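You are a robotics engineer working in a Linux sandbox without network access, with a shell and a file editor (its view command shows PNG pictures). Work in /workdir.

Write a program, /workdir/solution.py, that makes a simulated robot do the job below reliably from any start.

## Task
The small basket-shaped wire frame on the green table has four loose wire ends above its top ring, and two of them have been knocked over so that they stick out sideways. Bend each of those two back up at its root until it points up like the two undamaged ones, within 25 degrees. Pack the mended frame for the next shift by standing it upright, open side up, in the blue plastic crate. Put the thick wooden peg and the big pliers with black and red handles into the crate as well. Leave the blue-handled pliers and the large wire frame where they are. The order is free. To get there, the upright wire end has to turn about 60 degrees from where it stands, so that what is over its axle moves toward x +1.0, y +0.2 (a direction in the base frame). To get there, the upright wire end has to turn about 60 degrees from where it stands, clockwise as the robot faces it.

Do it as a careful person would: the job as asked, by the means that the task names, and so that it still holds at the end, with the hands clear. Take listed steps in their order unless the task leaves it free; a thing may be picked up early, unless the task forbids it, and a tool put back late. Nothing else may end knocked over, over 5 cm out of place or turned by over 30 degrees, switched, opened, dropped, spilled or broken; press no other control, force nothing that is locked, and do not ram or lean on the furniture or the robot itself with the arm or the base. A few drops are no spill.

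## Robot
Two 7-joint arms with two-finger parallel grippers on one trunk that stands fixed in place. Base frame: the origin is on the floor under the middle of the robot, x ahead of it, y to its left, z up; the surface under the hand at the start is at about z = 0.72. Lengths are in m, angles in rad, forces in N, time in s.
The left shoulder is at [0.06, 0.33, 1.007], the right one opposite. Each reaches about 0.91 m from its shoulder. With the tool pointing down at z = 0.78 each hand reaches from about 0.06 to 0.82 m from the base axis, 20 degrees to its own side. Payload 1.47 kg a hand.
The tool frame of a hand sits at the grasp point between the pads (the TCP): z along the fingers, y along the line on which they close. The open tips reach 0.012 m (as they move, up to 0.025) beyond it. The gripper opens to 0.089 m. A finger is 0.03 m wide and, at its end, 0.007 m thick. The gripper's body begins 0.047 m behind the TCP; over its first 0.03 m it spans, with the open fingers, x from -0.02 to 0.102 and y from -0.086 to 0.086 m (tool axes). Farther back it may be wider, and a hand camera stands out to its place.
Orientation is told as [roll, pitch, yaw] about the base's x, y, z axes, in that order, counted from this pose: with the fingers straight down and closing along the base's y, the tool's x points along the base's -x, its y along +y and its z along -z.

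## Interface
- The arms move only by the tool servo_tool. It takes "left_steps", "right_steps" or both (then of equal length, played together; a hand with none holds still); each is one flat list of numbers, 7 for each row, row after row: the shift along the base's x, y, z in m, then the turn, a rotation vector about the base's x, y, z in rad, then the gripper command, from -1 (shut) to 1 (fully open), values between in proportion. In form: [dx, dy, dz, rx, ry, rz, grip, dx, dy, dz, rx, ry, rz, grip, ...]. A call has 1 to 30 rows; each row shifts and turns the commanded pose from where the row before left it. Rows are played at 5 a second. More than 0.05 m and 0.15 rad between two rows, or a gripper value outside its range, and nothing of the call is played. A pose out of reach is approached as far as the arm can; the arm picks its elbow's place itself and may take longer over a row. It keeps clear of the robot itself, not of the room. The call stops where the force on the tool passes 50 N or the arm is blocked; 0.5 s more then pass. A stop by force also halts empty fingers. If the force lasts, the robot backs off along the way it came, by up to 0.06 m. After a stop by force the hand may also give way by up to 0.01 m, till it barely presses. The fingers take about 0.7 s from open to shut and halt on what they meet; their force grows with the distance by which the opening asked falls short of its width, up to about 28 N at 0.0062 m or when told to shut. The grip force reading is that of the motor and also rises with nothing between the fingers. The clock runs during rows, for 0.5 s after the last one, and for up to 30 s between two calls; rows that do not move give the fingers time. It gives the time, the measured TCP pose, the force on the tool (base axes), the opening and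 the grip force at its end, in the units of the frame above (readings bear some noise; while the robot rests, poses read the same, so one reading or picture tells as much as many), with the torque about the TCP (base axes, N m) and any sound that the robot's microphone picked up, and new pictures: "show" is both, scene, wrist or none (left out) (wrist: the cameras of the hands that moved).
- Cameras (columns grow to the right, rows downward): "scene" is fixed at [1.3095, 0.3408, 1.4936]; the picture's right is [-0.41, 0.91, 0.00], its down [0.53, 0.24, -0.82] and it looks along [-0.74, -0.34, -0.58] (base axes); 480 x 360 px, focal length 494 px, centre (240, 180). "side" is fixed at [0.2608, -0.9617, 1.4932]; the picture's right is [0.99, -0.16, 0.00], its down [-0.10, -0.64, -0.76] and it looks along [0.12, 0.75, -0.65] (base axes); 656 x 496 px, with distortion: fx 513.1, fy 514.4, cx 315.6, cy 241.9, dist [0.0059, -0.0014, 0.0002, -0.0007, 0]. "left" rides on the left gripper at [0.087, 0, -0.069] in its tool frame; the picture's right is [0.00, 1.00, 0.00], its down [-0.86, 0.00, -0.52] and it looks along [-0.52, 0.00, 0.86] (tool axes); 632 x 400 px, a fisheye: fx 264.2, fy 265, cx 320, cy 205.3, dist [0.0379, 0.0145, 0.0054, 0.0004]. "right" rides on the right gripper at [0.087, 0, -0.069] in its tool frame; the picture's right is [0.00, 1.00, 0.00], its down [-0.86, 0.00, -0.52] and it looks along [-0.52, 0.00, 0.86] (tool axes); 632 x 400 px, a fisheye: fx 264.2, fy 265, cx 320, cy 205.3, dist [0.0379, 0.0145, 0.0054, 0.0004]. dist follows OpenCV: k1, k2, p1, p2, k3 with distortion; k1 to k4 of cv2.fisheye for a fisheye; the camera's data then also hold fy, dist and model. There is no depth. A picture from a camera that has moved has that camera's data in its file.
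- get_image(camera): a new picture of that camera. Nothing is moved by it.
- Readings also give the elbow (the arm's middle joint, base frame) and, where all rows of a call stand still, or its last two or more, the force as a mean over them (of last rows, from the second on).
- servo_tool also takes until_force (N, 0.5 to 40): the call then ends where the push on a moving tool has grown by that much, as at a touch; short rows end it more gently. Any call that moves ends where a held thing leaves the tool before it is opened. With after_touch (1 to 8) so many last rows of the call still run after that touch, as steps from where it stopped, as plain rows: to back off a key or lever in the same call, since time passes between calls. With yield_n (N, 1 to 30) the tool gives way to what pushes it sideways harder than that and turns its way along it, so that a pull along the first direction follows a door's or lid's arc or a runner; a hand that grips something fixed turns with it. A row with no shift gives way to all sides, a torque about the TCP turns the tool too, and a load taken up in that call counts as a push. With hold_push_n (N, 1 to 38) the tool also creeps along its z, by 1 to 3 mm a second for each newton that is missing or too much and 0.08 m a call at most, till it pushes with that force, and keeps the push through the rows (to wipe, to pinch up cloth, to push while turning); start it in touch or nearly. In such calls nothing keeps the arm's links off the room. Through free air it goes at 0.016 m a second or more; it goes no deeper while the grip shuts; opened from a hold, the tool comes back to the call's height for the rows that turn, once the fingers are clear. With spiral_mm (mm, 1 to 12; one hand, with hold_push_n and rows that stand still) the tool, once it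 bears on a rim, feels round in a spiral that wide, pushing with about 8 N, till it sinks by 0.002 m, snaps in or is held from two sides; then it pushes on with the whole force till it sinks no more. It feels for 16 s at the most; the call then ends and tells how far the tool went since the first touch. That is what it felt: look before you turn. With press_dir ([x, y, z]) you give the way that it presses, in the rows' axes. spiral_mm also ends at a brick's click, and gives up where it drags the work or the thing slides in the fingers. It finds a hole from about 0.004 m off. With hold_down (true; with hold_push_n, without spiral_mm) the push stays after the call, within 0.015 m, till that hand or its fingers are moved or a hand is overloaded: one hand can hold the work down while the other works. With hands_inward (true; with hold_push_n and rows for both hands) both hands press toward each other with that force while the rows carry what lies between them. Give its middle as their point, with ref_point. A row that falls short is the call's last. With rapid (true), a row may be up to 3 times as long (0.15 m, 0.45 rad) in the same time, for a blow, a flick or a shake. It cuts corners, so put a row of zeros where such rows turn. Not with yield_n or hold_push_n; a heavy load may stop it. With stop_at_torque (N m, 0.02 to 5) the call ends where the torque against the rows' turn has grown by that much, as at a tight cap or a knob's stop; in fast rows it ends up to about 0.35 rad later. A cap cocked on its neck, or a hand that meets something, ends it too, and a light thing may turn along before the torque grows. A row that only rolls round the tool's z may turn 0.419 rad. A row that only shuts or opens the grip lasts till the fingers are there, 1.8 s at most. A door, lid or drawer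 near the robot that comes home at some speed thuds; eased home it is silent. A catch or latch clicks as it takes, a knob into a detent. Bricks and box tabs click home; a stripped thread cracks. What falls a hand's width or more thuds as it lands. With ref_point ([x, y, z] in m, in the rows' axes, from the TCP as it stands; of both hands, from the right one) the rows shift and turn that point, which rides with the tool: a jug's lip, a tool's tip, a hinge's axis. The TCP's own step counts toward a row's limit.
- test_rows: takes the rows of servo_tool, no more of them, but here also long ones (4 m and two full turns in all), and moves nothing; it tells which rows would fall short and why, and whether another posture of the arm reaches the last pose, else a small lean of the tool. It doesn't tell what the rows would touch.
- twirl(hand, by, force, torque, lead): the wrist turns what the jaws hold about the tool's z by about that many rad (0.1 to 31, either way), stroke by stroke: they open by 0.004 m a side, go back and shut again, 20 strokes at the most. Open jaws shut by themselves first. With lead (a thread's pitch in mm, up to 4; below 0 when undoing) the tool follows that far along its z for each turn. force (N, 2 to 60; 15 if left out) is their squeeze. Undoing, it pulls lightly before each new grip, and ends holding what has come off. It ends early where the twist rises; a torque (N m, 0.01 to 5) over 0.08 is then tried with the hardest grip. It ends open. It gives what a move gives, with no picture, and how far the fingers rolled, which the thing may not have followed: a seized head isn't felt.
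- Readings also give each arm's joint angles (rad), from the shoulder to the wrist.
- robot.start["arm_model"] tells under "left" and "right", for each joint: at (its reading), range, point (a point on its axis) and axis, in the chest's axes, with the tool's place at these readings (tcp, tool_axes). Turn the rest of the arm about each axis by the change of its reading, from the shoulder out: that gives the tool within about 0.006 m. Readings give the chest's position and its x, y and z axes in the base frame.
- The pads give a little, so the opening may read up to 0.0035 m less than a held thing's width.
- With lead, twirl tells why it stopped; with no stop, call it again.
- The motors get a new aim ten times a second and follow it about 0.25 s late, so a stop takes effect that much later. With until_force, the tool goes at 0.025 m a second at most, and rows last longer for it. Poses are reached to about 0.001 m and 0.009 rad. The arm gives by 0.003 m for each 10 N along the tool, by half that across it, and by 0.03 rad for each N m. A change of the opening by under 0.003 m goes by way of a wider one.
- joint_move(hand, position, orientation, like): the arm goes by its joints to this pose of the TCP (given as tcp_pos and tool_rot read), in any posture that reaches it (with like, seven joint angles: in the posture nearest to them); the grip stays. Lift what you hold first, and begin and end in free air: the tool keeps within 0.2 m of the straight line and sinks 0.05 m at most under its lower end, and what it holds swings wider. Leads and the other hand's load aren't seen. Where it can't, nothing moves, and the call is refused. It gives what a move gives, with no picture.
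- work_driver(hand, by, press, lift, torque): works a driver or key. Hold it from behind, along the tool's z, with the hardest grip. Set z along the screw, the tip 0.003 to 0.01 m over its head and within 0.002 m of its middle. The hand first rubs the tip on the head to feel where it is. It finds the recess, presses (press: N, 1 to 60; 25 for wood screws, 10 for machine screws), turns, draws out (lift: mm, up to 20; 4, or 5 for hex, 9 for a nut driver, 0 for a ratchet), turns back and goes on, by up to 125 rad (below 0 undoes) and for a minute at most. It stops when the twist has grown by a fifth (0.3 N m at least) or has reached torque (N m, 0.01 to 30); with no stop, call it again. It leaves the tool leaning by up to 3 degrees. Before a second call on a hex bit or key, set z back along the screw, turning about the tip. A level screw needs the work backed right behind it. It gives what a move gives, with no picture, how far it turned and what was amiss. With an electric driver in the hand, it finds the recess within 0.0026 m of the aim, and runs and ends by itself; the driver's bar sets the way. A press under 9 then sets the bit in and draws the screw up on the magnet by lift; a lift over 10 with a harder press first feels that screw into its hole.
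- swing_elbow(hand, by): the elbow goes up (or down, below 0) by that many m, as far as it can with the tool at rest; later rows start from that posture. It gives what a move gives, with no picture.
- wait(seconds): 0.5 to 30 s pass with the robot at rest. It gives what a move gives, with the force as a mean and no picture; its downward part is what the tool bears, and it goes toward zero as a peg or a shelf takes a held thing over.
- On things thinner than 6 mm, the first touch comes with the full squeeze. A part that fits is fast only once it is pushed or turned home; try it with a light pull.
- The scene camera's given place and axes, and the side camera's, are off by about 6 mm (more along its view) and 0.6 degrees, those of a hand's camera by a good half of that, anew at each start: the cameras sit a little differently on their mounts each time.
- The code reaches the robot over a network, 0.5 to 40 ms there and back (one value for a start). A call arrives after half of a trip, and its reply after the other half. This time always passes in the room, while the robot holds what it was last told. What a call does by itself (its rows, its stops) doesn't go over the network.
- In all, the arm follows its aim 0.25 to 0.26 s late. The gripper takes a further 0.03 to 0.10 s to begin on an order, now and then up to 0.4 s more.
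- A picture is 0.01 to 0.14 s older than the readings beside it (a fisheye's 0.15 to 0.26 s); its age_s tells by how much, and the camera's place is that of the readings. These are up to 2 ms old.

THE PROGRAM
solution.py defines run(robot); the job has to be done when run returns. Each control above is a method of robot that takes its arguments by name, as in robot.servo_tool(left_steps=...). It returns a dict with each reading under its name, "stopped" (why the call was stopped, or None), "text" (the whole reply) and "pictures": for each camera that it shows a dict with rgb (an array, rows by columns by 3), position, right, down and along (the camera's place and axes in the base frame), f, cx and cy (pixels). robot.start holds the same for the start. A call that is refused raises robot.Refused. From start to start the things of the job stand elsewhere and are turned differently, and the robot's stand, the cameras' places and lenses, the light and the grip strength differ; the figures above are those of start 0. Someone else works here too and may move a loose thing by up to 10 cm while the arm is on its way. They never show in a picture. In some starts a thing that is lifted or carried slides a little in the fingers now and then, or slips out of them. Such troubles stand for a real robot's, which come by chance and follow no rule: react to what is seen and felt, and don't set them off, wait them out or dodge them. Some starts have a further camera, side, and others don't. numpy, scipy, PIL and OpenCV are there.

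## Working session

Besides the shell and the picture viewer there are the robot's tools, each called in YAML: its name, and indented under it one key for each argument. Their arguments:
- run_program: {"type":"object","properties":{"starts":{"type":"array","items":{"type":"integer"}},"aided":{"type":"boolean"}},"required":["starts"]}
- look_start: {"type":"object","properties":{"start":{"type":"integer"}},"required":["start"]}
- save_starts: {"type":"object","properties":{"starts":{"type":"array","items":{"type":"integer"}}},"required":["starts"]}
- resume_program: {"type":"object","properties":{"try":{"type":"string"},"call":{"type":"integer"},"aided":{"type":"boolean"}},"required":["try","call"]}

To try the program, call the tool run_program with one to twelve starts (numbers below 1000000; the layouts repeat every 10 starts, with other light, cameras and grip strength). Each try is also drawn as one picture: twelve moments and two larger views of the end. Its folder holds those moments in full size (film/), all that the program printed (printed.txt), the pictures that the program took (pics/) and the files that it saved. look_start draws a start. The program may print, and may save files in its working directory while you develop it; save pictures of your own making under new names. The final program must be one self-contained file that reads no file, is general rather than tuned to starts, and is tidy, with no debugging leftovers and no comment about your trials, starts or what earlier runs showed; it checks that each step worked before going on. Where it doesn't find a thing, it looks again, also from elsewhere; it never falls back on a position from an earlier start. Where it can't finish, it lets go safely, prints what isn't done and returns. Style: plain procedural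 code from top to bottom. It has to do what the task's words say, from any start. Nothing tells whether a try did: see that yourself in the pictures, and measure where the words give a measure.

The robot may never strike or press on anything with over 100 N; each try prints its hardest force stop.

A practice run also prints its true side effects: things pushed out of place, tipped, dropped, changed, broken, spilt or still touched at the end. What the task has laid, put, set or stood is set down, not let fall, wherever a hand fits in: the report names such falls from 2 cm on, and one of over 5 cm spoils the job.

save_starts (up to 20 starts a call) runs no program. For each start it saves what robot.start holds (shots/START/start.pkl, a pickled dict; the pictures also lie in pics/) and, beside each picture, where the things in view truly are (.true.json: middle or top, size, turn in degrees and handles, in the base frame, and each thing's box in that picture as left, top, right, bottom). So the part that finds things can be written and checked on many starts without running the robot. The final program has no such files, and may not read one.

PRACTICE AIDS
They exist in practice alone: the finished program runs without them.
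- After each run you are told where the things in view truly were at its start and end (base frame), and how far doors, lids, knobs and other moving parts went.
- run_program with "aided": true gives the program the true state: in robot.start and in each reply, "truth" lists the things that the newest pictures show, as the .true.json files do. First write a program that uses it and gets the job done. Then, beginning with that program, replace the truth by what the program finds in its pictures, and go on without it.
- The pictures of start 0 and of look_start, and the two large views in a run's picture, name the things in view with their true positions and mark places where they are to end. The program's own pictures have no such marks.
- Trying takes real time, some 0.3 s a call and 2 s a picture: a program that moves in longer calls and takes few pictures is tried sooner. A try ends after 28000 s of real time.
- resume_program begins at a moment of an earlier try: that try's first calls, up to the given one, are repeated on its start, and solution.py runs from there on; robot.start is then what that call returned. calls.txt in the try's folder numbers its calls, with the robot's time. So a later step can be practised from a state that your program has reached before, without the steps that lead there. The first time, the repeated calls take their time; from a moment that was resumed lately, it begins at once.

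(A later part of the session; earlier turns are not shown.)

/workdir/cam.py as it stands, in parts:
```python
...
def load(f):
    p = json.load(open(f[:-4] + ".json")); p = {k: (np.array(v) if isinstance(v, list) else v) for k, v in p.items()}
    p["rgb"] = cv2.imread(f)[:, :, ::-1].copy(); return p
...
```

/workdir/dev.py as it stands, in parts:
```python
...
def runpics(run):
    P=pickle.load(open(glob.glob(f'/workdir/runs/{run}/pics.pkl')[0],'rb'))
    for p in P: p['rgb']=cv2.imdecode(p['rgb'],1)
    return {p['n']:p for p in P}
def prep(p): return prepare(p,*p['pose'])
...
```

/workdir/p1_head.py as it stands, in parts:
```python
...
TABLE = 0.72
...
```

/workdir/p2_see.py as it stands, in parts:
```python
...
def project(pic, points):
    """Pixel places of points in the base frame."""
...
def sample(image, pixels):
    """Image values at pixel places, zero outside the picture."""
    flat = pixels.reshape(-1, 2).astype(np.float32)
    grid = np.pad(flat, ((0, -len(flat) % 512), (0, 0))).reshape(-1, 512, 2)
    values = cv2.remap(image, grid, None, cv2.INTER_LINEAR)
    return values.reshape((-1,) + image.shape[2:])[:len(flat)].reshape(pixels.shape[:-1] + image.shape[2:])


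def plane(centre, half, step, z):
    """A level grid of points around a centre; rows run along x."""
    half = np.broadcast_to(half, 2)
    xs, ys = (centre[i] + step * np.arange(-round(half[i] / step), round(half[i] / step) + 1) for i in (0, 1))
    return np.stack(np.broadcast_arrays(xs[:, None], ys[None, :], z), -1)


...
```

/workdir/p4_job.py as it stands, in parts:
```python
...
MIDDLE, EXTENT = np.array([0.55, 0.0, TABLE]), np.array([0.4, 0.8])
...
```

```bash
cd /workdir && cat p4_job.py; cat p5_dev.py; cat dev.py; cat lg.sh; cat sp.py
```

```text
# ---------------------------------------------------------------- looking

FINDERS = {"frame": find_rings, "peg": find_peg, "pliers": find_pliers}
ENOUGH = {"crate": 0.9, "big frame": 0.35, "frame": 0.6, "peg": 0.7, "pliers": 0.62}
MIDDLE, EXTENT = np.array([0.55, 0.0, TABLE]), np.array([0.4, 0.8])
# Where a hand looks out from: x, y to its own side, z, yaw to its own side.
LOOKOUTS = ((0.5, 0.0, 1.12, 0.0), (0.42, 0.42, 1.15, 0.5), (0.45, 0.2, 1.15, 1.57), (0.32, 0.5, 1.15, 2.2),
            (0.64, 0.15, 1.1, 0.3), (0.3, 0.05, 1.1, 0.0))


def hands():
    """The hand on the crate's side, and the other one."""
    return ("right", "left") if "crate" in SEEN and SEEN["crate"]["at"][1] < 0 else ("left", "right")


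def use(robot, hand):
    """Get the other arm out of the way, and this one ready."""
    park(robot, "left" if hand == "right" else "right")
    unwind(robot, hand)


def look(robot, hand):
    """Take a picture with a hand's camera, and note the bare cloth in it."""
    pose = pose_now(hand)
    pic = robot.get_image(camera=hand)["pictures"][hand]
    pic = prepare(pic, pose[:3], axes_of(pose), NOW[hand + "_grip_width"])
    if hand in HELD and HELD[hand][0] != "frame":
        load = project(pic, pose[:3] + load_points(hand) @ axes_of(pose).T)
        cv2.fillConvexPoly(pic["valid"], cv2.convexHull(load.astype(np.int32)), 0)
    BARE["cloth"] |= sample(pic["green"], project(pic, BARE["grid"])) > 0.5
    return pic


def look_out(robot, hand, lookout):
    x, y, z, yaw = lookout
    use(robot, hand)
    travel(robot, hand, make_pose((x, SIDE[hand] * y, z), SIDE[hand] * yaw), exact=False)
    return look(robot, hand)


def look_down(robot, hand, at, z, yaws, short=0.0):
    """Look from over a place (or short of it) as far as the arm reaches, with the handiest of the yaws; give that too."""
    inward = (SHOULDER * (1, SIDE[hand], 1) - at) * (1, 1, 0)
    inward /= np.linalg.norm(inward)
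    options = [([make_pose((at[0], at[1], z + rise) + pull * inward - short * heading(yaw), yaw)], 0.1 * (pull + rise), None)
               for yaw in yaws for pull in np.arange(0, 0.3, 0.03) for rise in (0, 0.04, 0.1)]
    pose = first_reachable(robot, ranked(hand, options, hand_points(OPEN), wanted=0.04))["poses"][0]
    travel(robot, hand, pose, exact=False)
    return look(robot, hand), pose[3]


def floor_at(point):
    return TABLE + CRATE_FLOOR * in_crate(point)


def find(name, pic, centre, half):
    """The peg, the pliers or the small frame near a place in a picture, or None."""
    thing = FINDERS[name](pic, centre, half, floor_at(centre))
    if thing["score"] > 0.3 and floor_at(thing["at"]) != thing["at"][2]:
        thing = FINDERS[name](pic, thing["at"], 0.04, floor_at(thing["at"]))
    if thing["score"] < ENOUGH[name]:
        return None
    if name == "frame":
        thing["yaw"], thing["leans"], thing["sure"] = find_ends([(pic, thing["foot"])])
    return thing


def survey(robot):
    """Find roughly where everything is."""
    for hand, lookout in [("left", LOOKOUTS[0]), ("right", LOOKOUTS[1])] + [(h, l) for l in LOOKOUTS for h in SIDE]:
        pic = look_out(robot, hand, lookout)
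        found = {name: find(name, pic, MIDDLE, EXTENT) for name in FINDERS if name not in SEEN}
        if "crate" not in SEEN:
            found["crate"] = find_crate(pic)
        elif "big frame" not in SEEN and hand == hands()[1]:
            found["big frame"] = find_big_frame(pic)
        SEEN.update({name: thing for name, thing in found.items() if thing and thing["score"] >= ENOUGH[name]})
        if len(SEEN) == len(ENOUGH):
            return


def search(robot, name):
    """Look for a lost thing from all lookouts."""
    for lookout in LOOKOUTS:
        for hand in hands():
            thing = find(name, look_out(robot, hand, lookout), MIDDLE, EXTENT)
            if thing:
                return thing
    raise Failed(f"the {name} is not to be seen")


def locate_crate(robot):
    hand = hands()[0]
    use(robot, hand)
    for yaws in ([np.pi / 2, -np.pi / 2], [0.5, -0.5]):
        crate = find_crate(look_down(robot, hand, SEEN["crate"]["at"], 1.1, SEEN["crate"]["yaw"] + np.array(yaws))[0])
        if crate["score"] >= ENOUGH["crate"]:
            SEEN["crate"] = crate
            return
    raise Failed("the crate is not to be seen")


def locate(robot, name):
    """Measure a thing from close by; of the frame also how its wire ends stand."""
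    guess, yaws, views = SEEN.get(name) or search(robot, name), circle(12), []
    for attempt in range(7):
        packer, helper = hands()
        near = in_crate(guess["at"]) or apart(guess["at"], SHOULDER * (1, SIDE[packer], 1)) < 0.72
        hand = packer if near else helper
        use(robot, hand)
        if name == "frame" and not views:
            yaws = guess["yaw"] + np.pi / 4 + circle(4)
        pic, yaw = look_down(robot, hand, guess["at"], 0.98, yaws, 0.05 if name == "frame" else 0.0)
        thing = find(name, pic, guess["at"], 0.2)
        yaws = yaw + np.array([np.pi / 2, -np.pi / 2])
        if thing is None:
            if attempt % 2:
                guess, views = search(robot, name), []
            continue
        moved = apart(thing["at"], guess["at"])
        guess = SEEN[name] = thing
        if moved > (0.015 if views else 0.05):
            views = []
        elif name != "frame":
            return
        else:
            views.append((pic, thing["foot"]))
            thing["at"][:2] = np.mean([foot[:2] for _, foot in views], 0)
            thing["yaw"], thing["leans"], thing["sure"] = find_ends(views)
            if len(views) > 1 and thing["sure"] > 0.1:
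                return
    raise Failed(f"the {name} could not be measured")


def confirm_frame(robot, hand):
    """Make sure that the frame still stands where it was measured."""
    frame = SEEN["frame"]
    again = fit_rings(look(robot, hand), [frame["at"]])
    if again["score"] < 0.45 or apart(again["at"], frame["at"]) > 0.012:
        raise Failed("the frame is no longer where it was")


# ---------------------------------------------------------------- picking up and putting down

def grasp_options(hand, name):
    """Poses that grip a thing, with their costs."""
    thing, options = SEEN[name], []
    at, leans = thing["at"], np.radians([0, -12] if hand == hands()[0] else [0, 15, -15, 30, -30])
    if name == "frame":
        for azimuth in thing["yaw"] + np.pi / 4 + circle(4):
            point = at + (RING_R - 0.001) * heading(azimuth) + (RING_H - 0.004) * UP
            options += [(make_pose(point, azimuth + side * np.pi / 2, np.radians(8), azimuth), 0) for side in (-1, 1)]
    elif name == "pliers":
        point = laid([-0.011, 0], at + 0.023 * UP, thing["yaw"])
        options += [(make_pose(point, thing["yaw"] + flip, lean, thing["yaw"] + np.pi / 2), 0.06 * abs(lean) + 0.001 * flip)
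                    for flip in (0, np.pi) for lean in np.radians([0, 5, -5])]
    elif thing["standing"]:
        options += [(make_pose(at + 0.092 * UP, yaw, lean, yaw), 0.025 * abs(lean)) for yaw in circle(16) for lean in leans]
    else:
        options += [(make_pose(at + 0.028 * UP, thing["yaw"] + flip), 0) for flip in (0, np.pi)]
    return options


def plan_grasp(robot, hand, name, least):
    """The best way for a hand to grip a thing with at least so much room: poses above it, just over it and on it."""
    options = []
    for pose, cost in grasp_options(hand, name):
        options.append(([shifted(pose, 0.09 * UP), shifted(pose, 0.03 * UP), pose], cost, None))
    skip = ("basket",) if name == "frame" else (name,)
    plans = [plan for plan in ranked(hand, options, hand_points(APPROACH[name]), skip) if plan["room"] > least]
    if not plans:
        raise Failed(f"the {hand} hand does not reach the {name}")
    use(robot, hand)
    plan = first_reachable(robot, plans)
    above = plan["poses"][0]
    if plan["room"] < 0.02:
        slants = [([shifted(above, 0.03 * heading(a))], 0, None) for a in circle(12)] + [([above], -0.003, None)]
        plan["poses"][0] = ranked(hand, slants, hand_points(OPEN), skip, wanted=0.05)[0]["poses"][0]
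    return plan


def pick(robot, name):
    """Pick a thing up, with the hand on the crate's side if that reaches it."""
    for least, hand in [(least, hand) for least in (0.01, 0.0, -0.03) for hand in hands()]:
        try:
            plan = plan_grasp(robot, hand, name, least)
            break
        except Failed:
            continue
    else:
        raise Failed(f"neither hand gets at the {name}")
    above, over, on = plan["poses"]
    travel(robot, hand, above)
    if name == "frame":
        confirm_frame(robot, hand)
    else:
        thing, before = find(name, look(robot, hand), SEEN[name]["at"], 0.14), SEEN[name]
        if thing is None or apart(thing["at"], before["at"]) > 0.015 or abs(np.sin(thing["yaw"] - before["yaw"])) > 0.15:
            raise Failed(f"the {name} is no longer where it was")
        SEEN[name] = thing
        over, on = (shifted(pose, thing["at"] - before["at"]) for pose in (over, on))
    set_fingers(robot, hand, APPROACH[name])
    move(robot, hand, over, until_force=8)
    if glide(robot, hand, [on], 0.003, until_force=5):
        if pose_now(hand)[2] > on[2] + 0.005:
            raise Failed(f"the fingers met something above the {name}")
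        glide(robot, hand, [shifted(pose_now(hand), 0.003 * UP)])
    set_fingers(robot, hand, 0.0)
    if not holds(hand, name):
        raise Failed(f"the fingers missed the {name}")
    HELD[hand] = name, SEEN.pop(name), pose_now(hand)
    move(robot, hand, over, 0.01, exact=False)
    move(robot, hand, above, 0.02, exact=False)
    look(robot, hand)


def carried_to(hand, at, turn):
    """The hand's pose that sets what it holds at a place, turned about the vertical."""
    _, thing, pose = HELD[hand]
    spin = turned(turn * UP)
    return np.array([*(at + spin @ (pose[:3] - thing["at"])), pose[3] + turn, *(spin[:2, :2] @ pose[4:])])


def crate_spots(hand):
    """Places in the crate, turns and costs: pliers across the near end, frame at the far end, peg between them."""
    name, thing, pose = HELD[hand]
    crate = SEEN["crate"]
    if name == "pliers":
        places, best = plane((-0.08, 0), (0.04, 0.012), 0.006, 0), (-0.1, 0)
        turns = crate["yaw"] - thing["yaw"] + np.array([np.pi / 2, -np.pi / 2])
    elif name == "frame":
        places, best, turns = plane((0.03, 0), (0.06, 0.03), 0.01, 0), (0.08, 0), crate["yaw"] - pose[3] + circle(8)
    elif thing["standing"]:
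        places, best, turns = plane((0, 0), (0.105, 0.09), 0.015, 0), (-0.03, 0.09), crate["yaw"] - pose[3] + circle(4)
    else:
        places, best = plane((0, 0), (0.09, 0.06), 0.015, 0), (-0.03, 0.045)
        turns = crate["yaw"] - thing["yaw"] + circle(4)
    return [(laid((u, v), crate["at"] + CRATE_FLOOR * UP, crate["yaw"]), turn, 0.3 * apart((u, abs(v)), best))
            for u, v, _ in places.reshape(-1, 3) for turn in turns]


def table_spots(hand):
    """Free places on the table within easy reach of the hand on the crate's side, with turns and costs."""
    name, thing, _ = HELD[hand]
    room = cv2.distanceTransform(np.pad(BARE["cloth"], 1).astype(np.uint8), cv2.DIST_L2, 5)[1:-1, 1:-1] * 0.01
    points, spots = outline(name, thing) - thing["at"], []
    shoulder = SHOULDER * (1, SIDE[hands()[0]], 1)
    points = points[::3]
    if name == "frame":   # with room for the hand beyond each bent end
        for azimuth in thing["yaw"] + np.nonzero(thing["leans"] > 0.3)[0] * np.pi / 2:
            points = np.vstack([points, laid([[0.18, -0.04], [0.18, 0.04]], 0.15 * UP, azimuth)])
    for turn in (np.radians([0, 30, -30]) if name == "frame" else circle(8)):
        shape = points @ turned(turn * UP).T
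        for at in BARE["grid"][::2, ::2][room[::2, ::2] > 0.04]:
            if apart(at, shoulder) < 0.68:
                cells = np.round(((at + shape)[:, :2] - BARE["grid"][0, 0, :2]) / 0.01).astype(int)
                free = ndimage.map_coordinates(room, cells[shape[:, 2] < 0.06].T, order=0).min()
                cost = (max(0.07 - free, 0) + max(0.08 - gap(at + shape).min(), 0) + 0.04 * apart(at, thing["at"])
                        + 0.3 * max(apart(at, shoulder) - 0.6, 0) + 0.002 * abs(wrap(turn)))
                spots.append((at, turn, cost))
    return sorted(spots, key=lambda spot: spot[2])[:300]


def put(robot, hand, into_crate):
    """Set what a hand holds down in the crate or on the table, and draw the hand back."""
    name, thing, _ = HELD[hand]
    release = min(NOW[hand + "_grip_width"] + (0.03 if name == "frame" else 0.018), OPEN)
    options = []
    for at, turn, cost in crate_spots(hand) if into_crate else table_spots(hand):
        pose = carried_to(hand, at, turn)
        height = CRATE_H + (0.1 if name == "pliers" else 0.025) if into_crate else 0.06
        options.append(([shifted(pose, height * UP), pose], cost, (at, turn)))
    plan = first_reachable(robot, ranked(hand, options, np.vstack([hand_points(release), load_points(hand)])))
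    above, down = plan["poses"]
    travel(robot, hand, above)
    pic = look(robot, hand)
    if into_crate and find_crate(pic, SEEN["crate"])["score"] < 0.8:
        locate_crate(robot)
        raise Failed("the crate is no longer where it was")
    move(robot, hand, shifted(down, 0.02 * UP), 0.02, until_force=5)
    touched = glide(robot, hand, [shifted(down, -0.02 * UP)], 0.002, until_force=3)
    if not touched or pose_now(hand)[2] > down[2] + 0.015:
        raise Failed(f"the {name} did not come to rest")
    at, turn = plan["label"]
    del HELD[hand]
    SEEN[name] = dict(thing, at=at, yaw=thing["yaw"] + turn)
    set_fingers(robot, hand, release)
    move(robot, hand, shifted(down, 0.04 * UP), 0.015, exact=False)
    move(robot, hand, shifted(down, max(above[2] - down[2], 0.11) * UP), exact=False)
    set_fingers(robot, hand, OPEN)


def get_clear(robot):
    """After a mishap: lift both hands clear, and open those that hold nothing."""
    for hand in SIDE:
        if hand not in HELD and ASKED[hand] < 0.035:
            set_fingers(robot, hand, min(NOW[hand + "_grip_width"] + 0.03, OPEN))
        pose = pose_now(hand)
        if pose[2] < 0.95:
            glide(robot, hand, [shifted(pose, (0.95 - pose[2]) * UP)], 0.02)
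        if hand not in HELD and ASKED[hand] < OPEN:
            set_fingers(robot, hand, OPEN)


# ---------------------------------------------------------------- bending

def stroke_plans(hand, index):
    """Ways to pinch a wire end from both sides and swing it up about its root: poses before, during and after."""
    frame = SEEN["frame"]
    azimuth, lean = frame["yaw"] + index * np.pi / 2, frame["leans"][index]
    root = frame["at"] + RING_R * heading(azimuth) + RING_H * UP
    whole, options = lean - UPRIGHT + np.radians(9), []   # the grip and the wire give by about 9 degrees
    for swing in {whole, min(whole, np.radians(40))}:
        for across in np.radians([8, 18, 28, 38, 48, 58, 68, 78]):
            steepest = max(abs(lean - across), abs(lean - across - swing))
            if steepest > np.radians(42):
                continue
            for flip in (0, np.pi):
                poses = [make_pose(root + 0.038 * end_direction(azimuth, a), azimuth + flip, a - across, azimuth)
                         for a in np.linspace(lean, lean - swing, int(swing / 0.135) + 2)]
                cost = 0.015 * (swing < whole) + 0.006 * (steepest + across)
                options.append(([backed(poses[0], 0.075), *poses, backed(poses[-1], 0.075)], cost, swing == whole))
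    return ranked(hand, options, hand_points(0.036, first=4), (index,), wanted=0.02)


def easy(plans):
    return any(plan["label"] and plan["room"] > 0.014 for plan in plans)


def bend(robot, index):
    """One stroke on a wire end."""
    packer, helper = hands()
    plans = stroke_plans(packer, index)
    if not easy(plans):
        plans = max(plans, stroke_plans(helper, index), key=lambda p: p[0]["merit"] if p else -1)
    plans = [plan for plan in plans if plan["room"] > 0.003]
    if not plans:
        raise Failed("there is no room to bend a wire end")
    hand = plans[0]["hand"]
    use(robot, hand)
    before, start, *arc, after = first_reachable(robot, plans)["poses"]
    travel(robot, hand, before)
    confirm_frame(robot, hand)
    set_fingers(robot, hand, 0.036)
    move(robot, hand, start, until_force=6)
    look(robot, hand)
    set_fingers(robot, hand, 0.0)
    stopped = play(robot, hand, rows_along(pose_now(hand), arc, 0.0, 0.045, 0.149))
    set_fingers(robot, hand, 0.036)
    move(robot, hand, backed(pose_now(hand), 0.075), 0.025, exact=False)
    set_fingers(robot, hand, OPEN)
    if stopped:
        raise Failed(f"the stroke was stopped: {stopped}")


def bent_ends(limit):
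    """Numbers of the wire ends that lean out by more than so many degrees, the worst first."""
    off = SEEN["frame"]["leans"] - UPRIGHT
    return [int(i) for i in np.argsort(-off) if off[i] > np.radians(limit)]


# ---------------------------------------------------------------- the job

def attempts(robot, step, count):
    """Repeat a step until it reports that all is well; mishaps are cleared up in between."""
    for _ in range(count):
        try:
            if step():
                return True
        except (Failed, robot.Refused) as trouble:
            print("Trouble:", trouble)
            get_clear(robot)
    return False


def pack(robot, name):
    """Bring a thing into the crate, by way of the table if only the far hand reaches it."""
    def step():
        if not HELD:
            locate(robot, name)
            if in_crate(SEEN[name]["at"]):
                return True
            pick(robot, name)
        hand, = HELD
        put(robot, hand, hand == hands()[0])
    return attempts(robot, step, 10)


def mend(robot):
    """Bend the wire ends up; the frame is first moved to a freer place where the hand lacks room."""
    moves = []

    def step():
        if HELD:
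            put(robot, *HELD, False)
        locate(robot, "frame")
        bent = bent_ends(9)
        if not bent:
            return True
        if len(moves) < 2 and not all(easy(stroke_plans(hands()[0], index)) for index in bent):
            moves.append(True)
            pick(robot, "frame")
            put(robot, *HELD, False)
        else:
            bend(robot, bent[0])
    return attempts(robot, step, 14)


def run(robot):
    for store in (NOW, ASKED, SEEN, HELD, BARE):
        store.clear()
    NOW.update(robot.start)
    ASKED.update(left=OPEN, right=OPEN)
    BARE["grid"] = plane(MIDDLE, EXTENT, 0.01, TABLE)
    BARE["cloth"] = np.zeros(BARE["grid"].shape[:2], bool)
    survey(robot)
    locate_crate(robot)
    locate(robot, "frame")
    locate(robot, "peg")
    print(pack(robot, "pliers"), pack(robot, "peg"), mend(robot), pack(robot, "frame"))
    park(robot, "left")


# ---- development only
import pickle, time
LOG = []
TRUE = {}
NAMES = {"frame": "small started wire frame", "peg": "thick wooden mandrel", "pliers": "combination pliers", "crate": "plastic crate", "big frame": "large wire frame"}
def log(*a):
    LOG.append(f"[{NOW.get('time', 0):.0f}] " + " ".join(str(np.round(x, 3)) if isinstance(x, (float, np.ndarray)) else str(x) for x in a))
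class Spy:
    def __init__(self, robot): self.r = robot; self.n = 0; self.pics = []; self.joints = []
    def __getattr__(self, k):
        f = getattr(self.r, k)
        if k in ("start", "Refused"): return f
        def call(**kw):
            r = f(**kw); self.n += 1
            for t in r.get("truth", []): TRUE[t["name"]] = dict(t, n=self.n)
            if r.get("stopped"): log("  call", self.n, r["stopped"][:85], r.get([y for y in kw if "steps" in y][0][:-6] + "_tcp_pos"), {x: r.get(x) for x in r if "force" in x and x[0] == [y for y in kw if "steps" in y][0][0]})
            if k == "servo_tool" and any("sound" in x for x in r): log("  sound", [r[x] for x in r if "sound" in x])
            if k == "test_rows" and any("short" in x for x in r): log("  test", r["text"][:200].replace("\n", " "))
            if "left_elbow" in r: self.joints.append((self.n, k, {x: r[x] for x in r if any(y in x for y in ("elbow", "joint angles", "tcp_pos", "tool_rot", "width", "ft_force", "moment"))}))
            if k == "joint_move": log("  joint_move", r[kw["hand"] + "_joint angles"], "from", NOW[kw["hand"] + "_joint angles"], NOW[kw["hand"] + "_elbow"])
            if k == "get_image":
                h = kw["camera"]; p = dict(r["pictures"][h]); p["truth"] = r.get("truth"); p["n"] = self.n; p["hand"] = h
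                p["rgb"] = cv2.imencode(".png", p["rgb"])[1]
                if h in SIDE:
                    q = pose_now(h); p["pose"] = (q[:3], axes_of(q), NOW[h + "_grip_width"])
                p["seen"] = pickle.loads(pickle.dumps(SEEN)); p["held"] = pickle.loads(pickle.dumps(HELD)); self.pics.append(p)
            return r
        return call
def show(name):
    t = SEEN.get(name)
    if not t: return f"{name}: none"
    s = f"{name} {np.round(t['at'], 3)} yaw {np.degrees(t.get('yaw', 0)):.0f} sc {t['score']:.2f}"
    if name == "frame": s += f" leans {np.round(np.degrees(t['leans'])).astype(int)} sure {t['sure']:.2f}"
    if name == "peg": s += " standing" if t["standing"] else " lying"
    T = TRUE.get(NAMES[name])
    if T: s += f" | true {T['centre']} yaw {T.get('yaw')} tilt {T.get('tilt')}"
    return s
def traced(fname, after):
    f = globals()[fname]
    def g(*a, **k):
        t = time.process_time()
        try: r = f(*a, **k)
        except Failed as e:
            log(fname, "FAILED", e); raise
        log(f"#{SPY[0].n}", fname, after(r, *a, **k), f"({time.process_time() - t:.1f}s)")
        return r
    globals()[fname] = g
SPY = []
def hs(h): return f"{h} w {NOW[h+'_grip_width']} gf {NOW[h+'_grip_force']} F {NOW[h+'_ft_force']} M {NOW[h+'_moment']}"
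traced("survey", lambda r, robot: "; ".join(show(n) for n in NAMES))
traced("locate", lambda r, robot, name, *a: show(name))
traced("locate_crate", lambda r, robot: show("crate"))
traced("first_reachable", lambda r, robot, plans: f"{r['hand']} {np.round(r['poses'][-1], 2)} room {r['room']:.3f} merit {r['merit']:.3f} of {len(plans)}")
traced("pick", lambda r, robot, name: name + " " + hs(*HELD))
traced("put", lambda r, robot, hand, *a: hs(hand))
traced("bend", lambda r, robot, i: str(i))
traced("fit_rings", lambda r, pic, feet: f"{np.round(r['foot'], 3)} {r['score']:.2f}")
traced("find_crate", lambda r, pic, *a: f"{np.round(r.get('at', 0), 3)} {r['score']:.2f} {'check' if a else ''}")
traced("set_fingers", lambda r, robot, h, o: f"{o:.3f} " + hs(h))
_run = run
def run(robot):
    spy = Spy(robot); SPY[:] = [spy]; LOG.clear()
    try: _run(spy)
    finally:
        open("log.txt", "w").write("\n".join(LOG) + "\n")
        pickle.dump(spy.pics, open("pics.pkl", "wb")); pickle.dump(spy.joints, open("joints.pkl", "wb"))
import pickle, time, glob, json
exec(open('/workdir/p1_head.py').read()); exec(open('/workdir/p2_see.py').read())
def data(s):
    D=pickle.load(open(f'/workdir/runs/006_start{s}/pics.pkl','rb'))
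    D['pics']=[prepare(p,*p['pose'],0.089) for p in D['pics']]
    return D
exec(open('/workdir/p3_move.py').read()); exec(open('/workdir/p4_job.py').read())
np.set_printoptions(suppress=True,linewidth=200)
def runpics(run):
    P=pickle.load(open(glob.glob(f'/workdir/runs/{run}/pics.pkl')[0],'rb'))
    for p in P: p['rgb']=cv2.imdecode(p['rgb'],1)
    return {p['n']:p for p in P}
def prep(p): return prepare(p,*p['pose'])
def sheet(ims,cols=3,scale=1.0,labels=None):
    ims=[cv2.resize(np.ascontiguousarray(i[:,:,::-1]),(632,400)) for i in ims]
    for i,l in zip(ims,labels or []): cv2.putText(i,str(l),(4,20),0,0.7,(0,255,255),2)
    while len(ims)%cols: ims.append(np.zeros_like(ims[0]))
    cv2.imwrite('/workdir/v/m.png',cv2.resize(np.vstack([np.hstack(ims[i:i+cols]) for i in range(0,len(ims),cols)]),None,fx=scale,fy=scale,interpolation=cv2.INTER_AREA))
def true_leans(p, frame):
    """leans (deg) of the ends in the order of frame['yaw'], from the truth of one picture (nan if not listed)"""
    T={t['name']:t for t in p['truth']}
    out=np.full(4,np.nan)
    c=frame['at']
    for t in p['truth']:
        if t['name'] in('upright wire end','upright wire end middle','upright wire end tip'):
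            pv=np.array(t['pivot'])-c; ce=np.array(t['centre'])-c
            i=int(np.round((np.arctan2(pv[1],pv[0])-frame['yaw'])/(np.pi/2)))%4
            if t['name']=='upright wire end': out[i]=3.5-t['now']
            elif np.isnan(out[i]):
                d=ce-pv; out[i]=np.degrees(np.arctan2(d@heading(frame['yaw']+i*np.pi/2),d[2]))
    return out
#!/bin/bash
# lg.sh RUN [extra exclude regex]
grep -v -E "fit_rings|first_reachable|set_fingers|find_crate .* [0-9.]+  \(${2:+|$2}" /workdir/runs/$1/log.txt | sed -e 's/ ([0-9.]*s)$//' -e 's/stopped in row//' -e 's/the force on the tool//' | cut -c1-${W:-210}
import sys
exec(open('/workdir/dev.py').read())
P=runpics(sys.argv[1])
if len(sys.argv)==2: print([(n,p['hand'][0]) for n,p in P.items()])
else:
    ns=[min(P,key=lambda k:abs(k-int(a))) for a in sys.argv[3:]]
    sheet([P[n]['rgb'] for n in ns],3,float(sys.argv[2]),ns)
```

```bash
cd /workdir; ls runs; nproc; free -g; cat shots/0/*scene*.true.json | head -c 6000; ls shots/0 shots/0/pics
```

```text
002_start2
003_start2
004_start14
004_start2
004_start3
004_start6
004_start7
004_start9
005_start0
006_start20
006_start21
006_start22
006_start23
006_start24
006_start25
006_start26
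006_start27
006_start28
006_start29
008_start2
009_start2
010_start0
2
               total        used        free      shared  buff/cache   available
Mem:               3           0           3           0           0           3
Swap:              0           0           0
shots/0:
pics
start.pkl

shots/0/pics:
000_left.json
000_left.png
000_left.true.json
000_right.json
000_right.png
000_right.true.json
000_scene.json
000_scene.png
000_scene.true.json
000_side.json
000_side.png
000_side.true.jsoncat: 'shots/0/*scene*.true.json': No such file or directory
```

View /workdir/start0/pics/000_side.png

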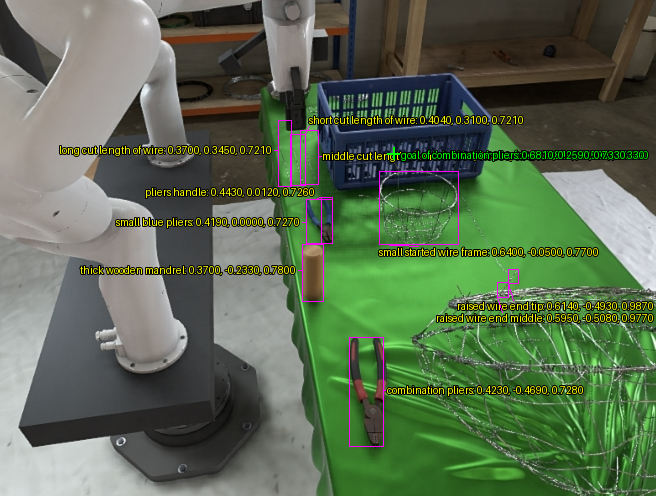

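```bash
cd /workdir && python3 - <<'E'
import json,glob
T={}
for f in glob.glob('shots/0/pics/*.true.json'):
    d=json.load(open(f))
    d=d if isinstance(d,list) else d.get('things',d)
    for t in d: T[t['name']]=t
for n,t in T.items(): print({k:v for k,v in t.items() if k not in('box',)})
E
./lg.sh 010_start0 | head -120
```

```text
{'name': 'small started wire frame', 'centre': [0.64, -0.05, 0.77], 'size': [0.174, 0.173, 0.102], 'yaw': 180.0, 'tilt': 0, 'foot_top_z': [0.72, 0.821]}
{'name': 'crate', 'top': [0.681, 0.259, 0.733], 'size': [0.362, 0.262], 'yaw': 180.0}
{'name': 'thick wooden mandrel', 'centre': [0.37, -0.233, 0.78], 'size': [0.04, 0.04, 0.12], 'yaw': 87.0, 'tilt': 0, 'foot_top_z': [0.72, 0.84]}
{'name': 'combination pliers', 'centre': [0.423, -0.469, 0.728], 'size': [0.21, 0.048, 0.019], 'yaw': -98.0, 'tilt': 0, 'foot_top_z': [0.719, 0.738]}
{'name': 'small blue pliers', 'centre': [0.419, 0.0, 0.727], 'size': [0.168, 0.039, 0.015], 'yaw': -85.0, 'tilt': 0, 'foot_top_z': [0.719, 0.734]}
{'name': 'pliers handle', 'centre': [0.443, 0.012, 0.726], 'moves': 'turns', 'axis': [0.0, 0.0, -1.0], 'pivot': [0.43, -0.04, 0.727], 'now': 6.0, 'shut_open': [0.0, 32.0]}
{'name': 'raised wire end tip', 'centre': [0.614, -0.493, 0.987], 'moves': 'turns', 'axis': [-0.22, -0.7, 0.68], 'pivot': [0.605, -0.501, 0.982], 'now': -0.0, 'shut_open': [0.0, 178.0]}
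{'name': 'raised wire end middle', 'centre': [0.595, -0.508, 0.977], 'moves': 'turns', 'axis': [-0.67, 0.62, 0.41], 'pivot': [0.586, -0.514, 0.971], 'now': 0.0, 'shut_open': [0.0, 178.0]}
{'name': 'short cut length of wire', 'centre': [0.404, 0.31, 0.721], 'corners': [[0.408, 0.16, 0.721], [0.408, 0.16, 0.721], [0.411, 0.46, 0.721], [0.411, 0.46, 0.721]], 'top_z': 0.721}
{'name': 'long cut length of wire', 'centre': [0.37, 0.345, 0.721], 'corners': [[0.373, 0.16, 0.721], [0.373, 0.16, 0.721], [0.377, 0.53, 0.721], [0.377, 0.53, 0.721]], 'top_z': 0.721}
{'name': 'middle cut length of wire', 'centre': [0.439, 0.33, 0.721], 'corners': [[0.445, 0.16, 0.721], [0.445, 0.16, 0.721], [0.444, 0.5, 0.721], [0.444, 0.5, 0.721]], 'top_z': 0.721}
[12] #6 survey frame [ 0.638 -0.056  0.72 ] yaw 12 sc 0.86 leans [ 9 65 61  2] sure 0.17 | true [0.64, -0.05, 0.77] yaw 180.0 tilt 0; peg [ 0.368 -0.236  0.72 ] yaw 0 sc 0.89 standing | true [0.37, -0.233, 0.78
[17] #10 locate_crate crate [0.687 0.251 0.72 ] yaw 0 sc 0.99 | true [0.681, 0.258, 0.806] yaw 180.0 tilt 0
[25] #16 locate frame [ 0.642 -0.053  0.72 ] yaw 13 sc 0.99 leans [ 3 68 65  4] sure 0.28 | true [0.64, -0.05, 0.77] yaw 180.0 tilt 0
[27] #19 locate peg [ 0.369 -0.238  0.72 ] yaw 0 sc 0.97 standing | true [0.37, -0.233, 0.78] yaw 87.0 tilt 0
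[35] #23 locate pliers [ 0.431 -0.466  0.72 ] yaw 260 sc 0.86 | true [0.423, -0.469, 0.728] yaw -98.0 tilt 0
[42]   call 29  2 (right hand):  changed by as much as was asked; [0.4252, -0.4556, 0.7915] {'right_ft_force': [-0.3, -0.4, 0.0], 'right_grip_force': 0.0}
[44] pick FAILED the right hand was stopped:  2 (right hand):  changed by as much as was asked; the commanded pose now lies on the row's line, as far along as the tool got
[51] #34 locate pliers [ 0.432 -0.464  0.72 ] yaw 260 sc 0.86 | true [0.423, -0.469, 0.728] yaw -98.0 tilt 0
[59]   call 40  2 (right hand):  changed by as much as was asked; [0.4288, -0.4607, 0.7838] {'right_ft_force': [-1.1, 0.1, -0.8], 'right_grip_force': 0.0}
[62] pick FAILED the right hand was stopped:  2 (right hand):  changed by as much as was asked; the commanded pose now lies on the row's line, as far along as the tool got
[67]   joint_move [-0.304, -0.267, -0.031, 1.836, -0.01, 1.569, -1.73] from [1.658, 0.468, -2.297, 1.817, 0.346, 1.644, -2.066] [0.0925, -0.2267, 1.2853]
[72] #47 locate pliers [ 0.431 -0.472  0.72 ] yaw 262 sc 0.89 | true [0.423, -0.469, 0.728] yaw -98.0 tilt 0
[76]   call 52  2 (right hand):  changed by as much as was asked; [0.4301, -0.4605, 0.7771] {'right_ft_force': [-0.4, -0.2, 0.2], 'right_grip_force': 0.1}
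[80] pick FAILED the right hand was stopped:  2 (right hand):  changed by as much as was asked; the commanded pose now lies on the row's line, as far along as the tool got
[86] #57 locate pliers [ 0.429 -0.465  0.72 ] yaw 260 sc 0.87 | true [0.423, -0.469, 0.728] yaw -98.0 tilt 0
[96]   call 64  2 (right hand):  changed by as much as was asked; [0.4296, -0.461, 0.7714] {'right_ft_force': [0.4, 0.6, 0.6], 'right_grip_force': 0.0}
[97] pick FAILED the fingers met something above the pliers
[104] #69 locate pliers [ 0.433 -0.463  0.72 ] yaw 260 sc 0.85 | true [0.423, -0.469, 0.728] yaw -98.0 tilt 0
[111]   call 75  2 (right hand):  changed by as much as was asked; [0.4316, -0.4635, 0.7733] {'right_ft_force': [-0.7, 0.4, 0.4], 'right_grip_force': 0.1}
[115] pick FAILED the right hand was stopped:  2 (right hand):  changed by as much as was asked; the commanded pose now lies on the row's line, as far along as the tool got
[122] #80 locate pliers [ 0.432 -0.463  0.72 ] yaw 260 sc 0.85 | true [0.423, -0.469, 0.728] yaw -98.0 tilt 0
[133]   call 87  2 (right hand):  changed by as much as was asked; [0.4324, -0.4656, 0.7725] {'right_ft_force': [-1.5, 0.2, 1.5], 'right_grip_force': 0.3}
[134] pick FAILED the fingers met something above the pliers
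[146] #93 locate pliers [ 0.436 -0.473  0.72 ] yaw 260 sc 0.88 | true [0.423, -0.469, 0.728] yaw -98.0 tilt 0
[167] #105 pick pliers right w 0.0607 gf 27.1 F [0.4, 0.8, -3.4] M [0.01, -0.01, -0.02]
[179]   call 112  11 (right hand):  changed by as much as was asked [0.4751, -0.1878, 0.7437] {'right_ft_force': [0.3, -0.4, -2.0], 'right_grip_force': 27.6}
[186] #116 put right w 0.0888 gf 0.1 F [0.2, 1.6, 0.9] M [0.0, 0.0, 0.02]
[191]   joint_move [-0.644, -0.449, -0.08, 1.981, -0.035, 1.613, -2.456] from [1.449, -1.454, -0.543, 1.82, -1.005, 2.492, -1.258] [0.0512, 0.6203, 1.0844]
[199] #122 locate pliers [ 0.477 -0.192  0.72 ] yaw 127 sc 0.86 | true [0.476, -0.176, 0.728] yaw 127.0 tilt 0
[210] pick FAILED the fingers missed the pliers
[220] #139 locate pliers [ 0.462 -0.127  0.72 ] yaw 122 sc 0.80 | true [0.474, -0.118, 0.728] yaw 126.0 tilt 0
[235] #149 pick pliers left w 0.0612 gf 27.8 F [0.4, 0.5, -2.1] M [-0.01, -0.02, -0.02]
[242] #154 find_crate [0.687 0.251 0.72 ] 0.96 check
[252]   call 156  13 (left hand):  changed by as much as was asked; [0.6102, 0.2427, 0.7572] {'left_ft_force': [-0.2, -0.1, -1.8], 'left_grip_force': 27.6}
[260] #160 put left w 0.0891 gf 0.2 F [-0.2, -0.1, 0.5] M [0.02, 0.03, -0.02]
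[261] #163 locate pliers [0.611 0.257 0.733] yaw 89 sc 0.77 | true [0.618, 0.261, 0.742] yaw 90.0 tilt 0
[265] #166 locate peg [ 0.371 -0.24   0.72 ] yaw 0 sc 0.90 standing | true [0.37, -0.233, 0.78] yaw 87.0 tilt 0
[276] #176 pick peg left w 0.04 gf 27.4 F [0.5, 0.5, -1.0] M [0.05, 0.02, -0.01]
[284] #181 find_crate [0.687 0.251 0.72 ] 0.98 check
[292]   call 183  14 (left hand):  changed by as much as was asked; [0.6883, 0.297, 0.8272] {'left_ft_force': [-0.6, -0.3, 0.9], 'left_grip_force': 27.9}
[300] #187 put left w 0.0886 gf 0.1 F [-0.4, -0.6, 0.3] M [0.03, 0.0, 0.02]
[301] #190 locate peg [0.688 0.293 0.733] yaw 0 sc 0.83 standing | true [0.688, 0.299, 0.794] yaw 87.0 tilt 0
[307] #196 locate frame [ 0.642 -0.053  0.72 ] yaw 14 sc 0.99 leans [ 3 65 60  4] sure 0.25 | true [0.64, -0.05, 0.77] yaw 180.0 tilt 0
[322] #206 pick frame left w 0.0052 gf 26.9 F [-0.2, 0.5, -1.3] M [0.03, 0.06, 0.01]
[326]   call 211  9 (left hand):  changed by as much as was asked;  [0.4073, -0.076, 0.8226] {'left_ft_force': [0.2, -0.1, 0.7], 'left_grip_force': 26.4}
[333] #215 put left w 0.0889 gf 0.1 F [-0.5, 0.7, 0.6] M [0.0, 0.0, -0.01]
[352] locate FAILED the frame could not be measured
[377]   joint_move [-0.627, -0.463, -0.098, 1.988, -0.04, 1.613, -2.452] from [-2.204, 1.103, 2.393, 1.901, -0.759, 2.059, -1.62] [-0.0546, 0.5513, 1.1724]
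[436] locate FAILED the frame is not to be seen
[513] locate FAILED the frame is not to be seen
[522]   joint_move [0.803, 0.318, 0.047, 1.15, -0.012, 1.669, -1.599] from [-1.559, -0.555, 1.929, 1.124, 0.531, 1.77, -1.902] [0.1053, 0.1592, 1.2459]
[595] locate FAILED the frame is not to be seen
[671] locate FAILED the frame is not to be seen
[748] locate FAILED the frame is not to be seen
[824] locate FAILED the frame is not to be seen
[834]   joint_move [0.81, 0.321, 0.028, 1.126, -0.01, 1.7, -1.607] from [-1.585, -0.543, 1.951, 1.105, 0.511, 1.791, -1.901] [0.1135, 0.1632, 1.2483]
[909] locate FAILED the frame is not to be seen
[1063] locate FAILED the frame is not to be seen
[1073]   joint_move [0.782, 0.309, 0.037, 1.159, -0.014, 1.674, -0.827] from [-1.602, -0.511, 1.995, 1.14, 0.471, 1.751, -1.108] [0.1125, 0.1709, 1.2526]
[1149] locate FAILED the frame is not to be seen
[1236] locate FAILED the frame is not to be seen
[1313] locate FAILED the frame is not to be seen
[1322]   joint_move [0.805, 0.326, 0.031, 1.131, -0.016, 1.684, -1.379] from [-1.585, -0.565, 1.927, 1.096, 0.538, 1.791, -1.682] [0.1115, 0.1595, 1.2456]
[1466] locate FAILED the frame is not to be seen
[1543] locate FAILED the frame is not to be seen
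[1569]   joint_move [-0.654, -0.464, -0.082, 1.997, -0.031, 1.607, -2.471] from [-2.3, 1.035, 2.377, 1.922, -0.709, 1.988, -1.695] [-0.0678, 0.5292, 1.1883]
[1625] locate FAILED the frame is not to be seen
[1706] locate FAILED the frame is not to be seen
[1714]   joint_move [0.798, 0.314, 0.04, 1.155, -0.017, 1.67, -1.381] from [-1.539, -0.578, 1.861, 1.133, 0.562, 1.778, -1.709] [0.105, 0.1564, 1.2438]
[1790] locate FAILED the frame is not to be seen
[1869] locate FAILED the frame is not to be seen
[1948] locate FAILED the frame is not to be seen
[1958]   joint_move [0.799, 0.312, 0.035, 1.148, -0.01, 1.674, -1.382] from [-1.593, -0.52, 1.993, 1.121, 0.48, 1.759, -1.66] [0.1151, 0.1685, 1.2549]
[2105] locate FAILED the frame is not to be seen
[2136]   joint_move [-0.656, -0.468, -0.07, 2.0, -0.031, 1.607, -2.464] from [-2.313, 1.021, 2.379, 1.923, -0.695, 1.977, -1.698] [-0.0701, 0.5232, 1.1953]
[2193] locate FAILED the frame is not to be seen
[2219]   joint_move [-0.654, -0.463, -0.08, 1.997, -0.035, 1.609, -2.468] from [-2.307, 1.03, 2.377, 1.922, -0.703, 1.986, -1.696] [-0.0693, 0.5249, 1.189]
[2279] locate FAILED the frame is not to be seen
[2356] locate FAILED the frame is not to be seen
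```

```bash
cd /workdir && cat > t13.py <<'E'
exec(open('/workdir/dev.py').read())
P=runpics('010_start0')
grid=plane(MIDDLE,EXTENT,0.005,TABLE)
out=[]
for upto,k in ((105,5),(206,5),(206,3)):
    cloth=np.zeros(grid.shape[:2],bool)
    for n,p in P.items():
        if n>upto: break
        q=prep(p)
        cloth|=cv2.erode((sample(q['green'],project(q,grid))>0.5).astype(np.uint8),np.ones((k,k),np.uint8))>0
    im=cv2.resize(cloth.astype(np.uint8)*255,None,fx=2,fy=2,interpolation=0)
    out.append(im[::-1,::-1]); out.append(np.full((6,im.shape[1]),128,np.uint8))
cv2.imwrite('v/m.png',np.vstack(out))
print([(n,p['hand'][0]) for n,p in P.items() if n<230])
E
python3 t13.py
```

```text
[(3, 'l'), (6, 'r'), (10, 'l'), (13, 'l'), (16, 'l'), (19, 'l'), (23, 'r'), (27, 'r'), (34, 'r'), (38, 'r'), (47, 'r'), (50, 'r'), (57, 'r'), (61, 'r'), (69, 'r'), (73, 'r'), (80, 'r'), (84, 'r'), (93, 'r'), (98, 'r'), (105, 'r'), (110, 'r'), (122, 'l'), (126, 'l'), (136, 'l'), (139, 'l'), (142, 'l'), (149, 'l'), (154, 'l'), (163, 'l'), (166, 'l'), (169, 'l'), (176, 'l'), (181, 'l'), (190, 'l'), (193, 'l'), (196, 'l'), (199, 'l'), (206, 'l'), (209, 'l'), (218, 'l'), (221, 'l'), (224, 'l'), (227, 'l')]
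```

View /workdir/v/m.png

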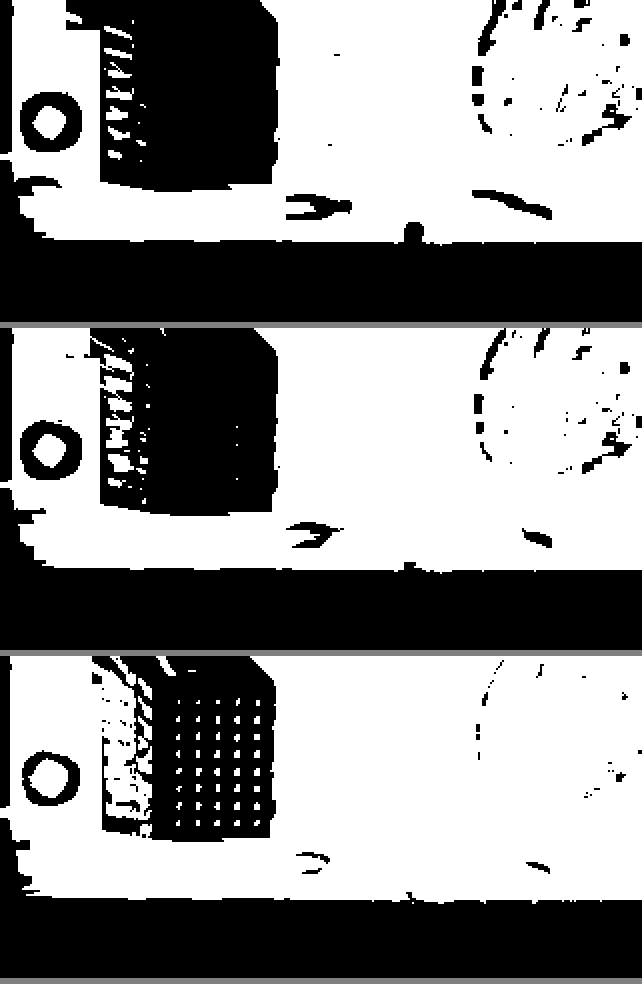

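```bash
cd /workdir && cat > t13.py <<'E'
exec(open('/workdir/dev.py').read())
P=runpics('010_start0')
grid=plane(MIDDLE,EXTENT,0.005,TABLE)
out=[]
for upto,k,thr in ((23,5,.3),(206,5,.3),(206,3,.45)):
    g=np.zeros(grid.shape[:2]);v=g.copy()
    for n,p in P.items():
        if n>upto: break
        q=prep(p); px=project(q,grid)
        er=lambda l: cv2.erode((sample(q[l],px)>0.5).astype(np.uint8),np.ones((k,k),np.uint8))
        w=np.linalg.norm(grid-q['position'],axis=-1)**-2
        g+=er('green')*w; v+=er('valid')*w
    cloth=g>thr*v
    im=cv2.resize(cloth.astype(np.uint8)*255,None,fx=2,fy=2,interpolation=0)
    out.append(im[::-1,::-1]); out.append(np.full((6,im.shape[1]),128,np.uint8))
cv2.imwrite('v/m.png',np.vstack(out))
E
python3 t13.py
```

```text
(no output)
```

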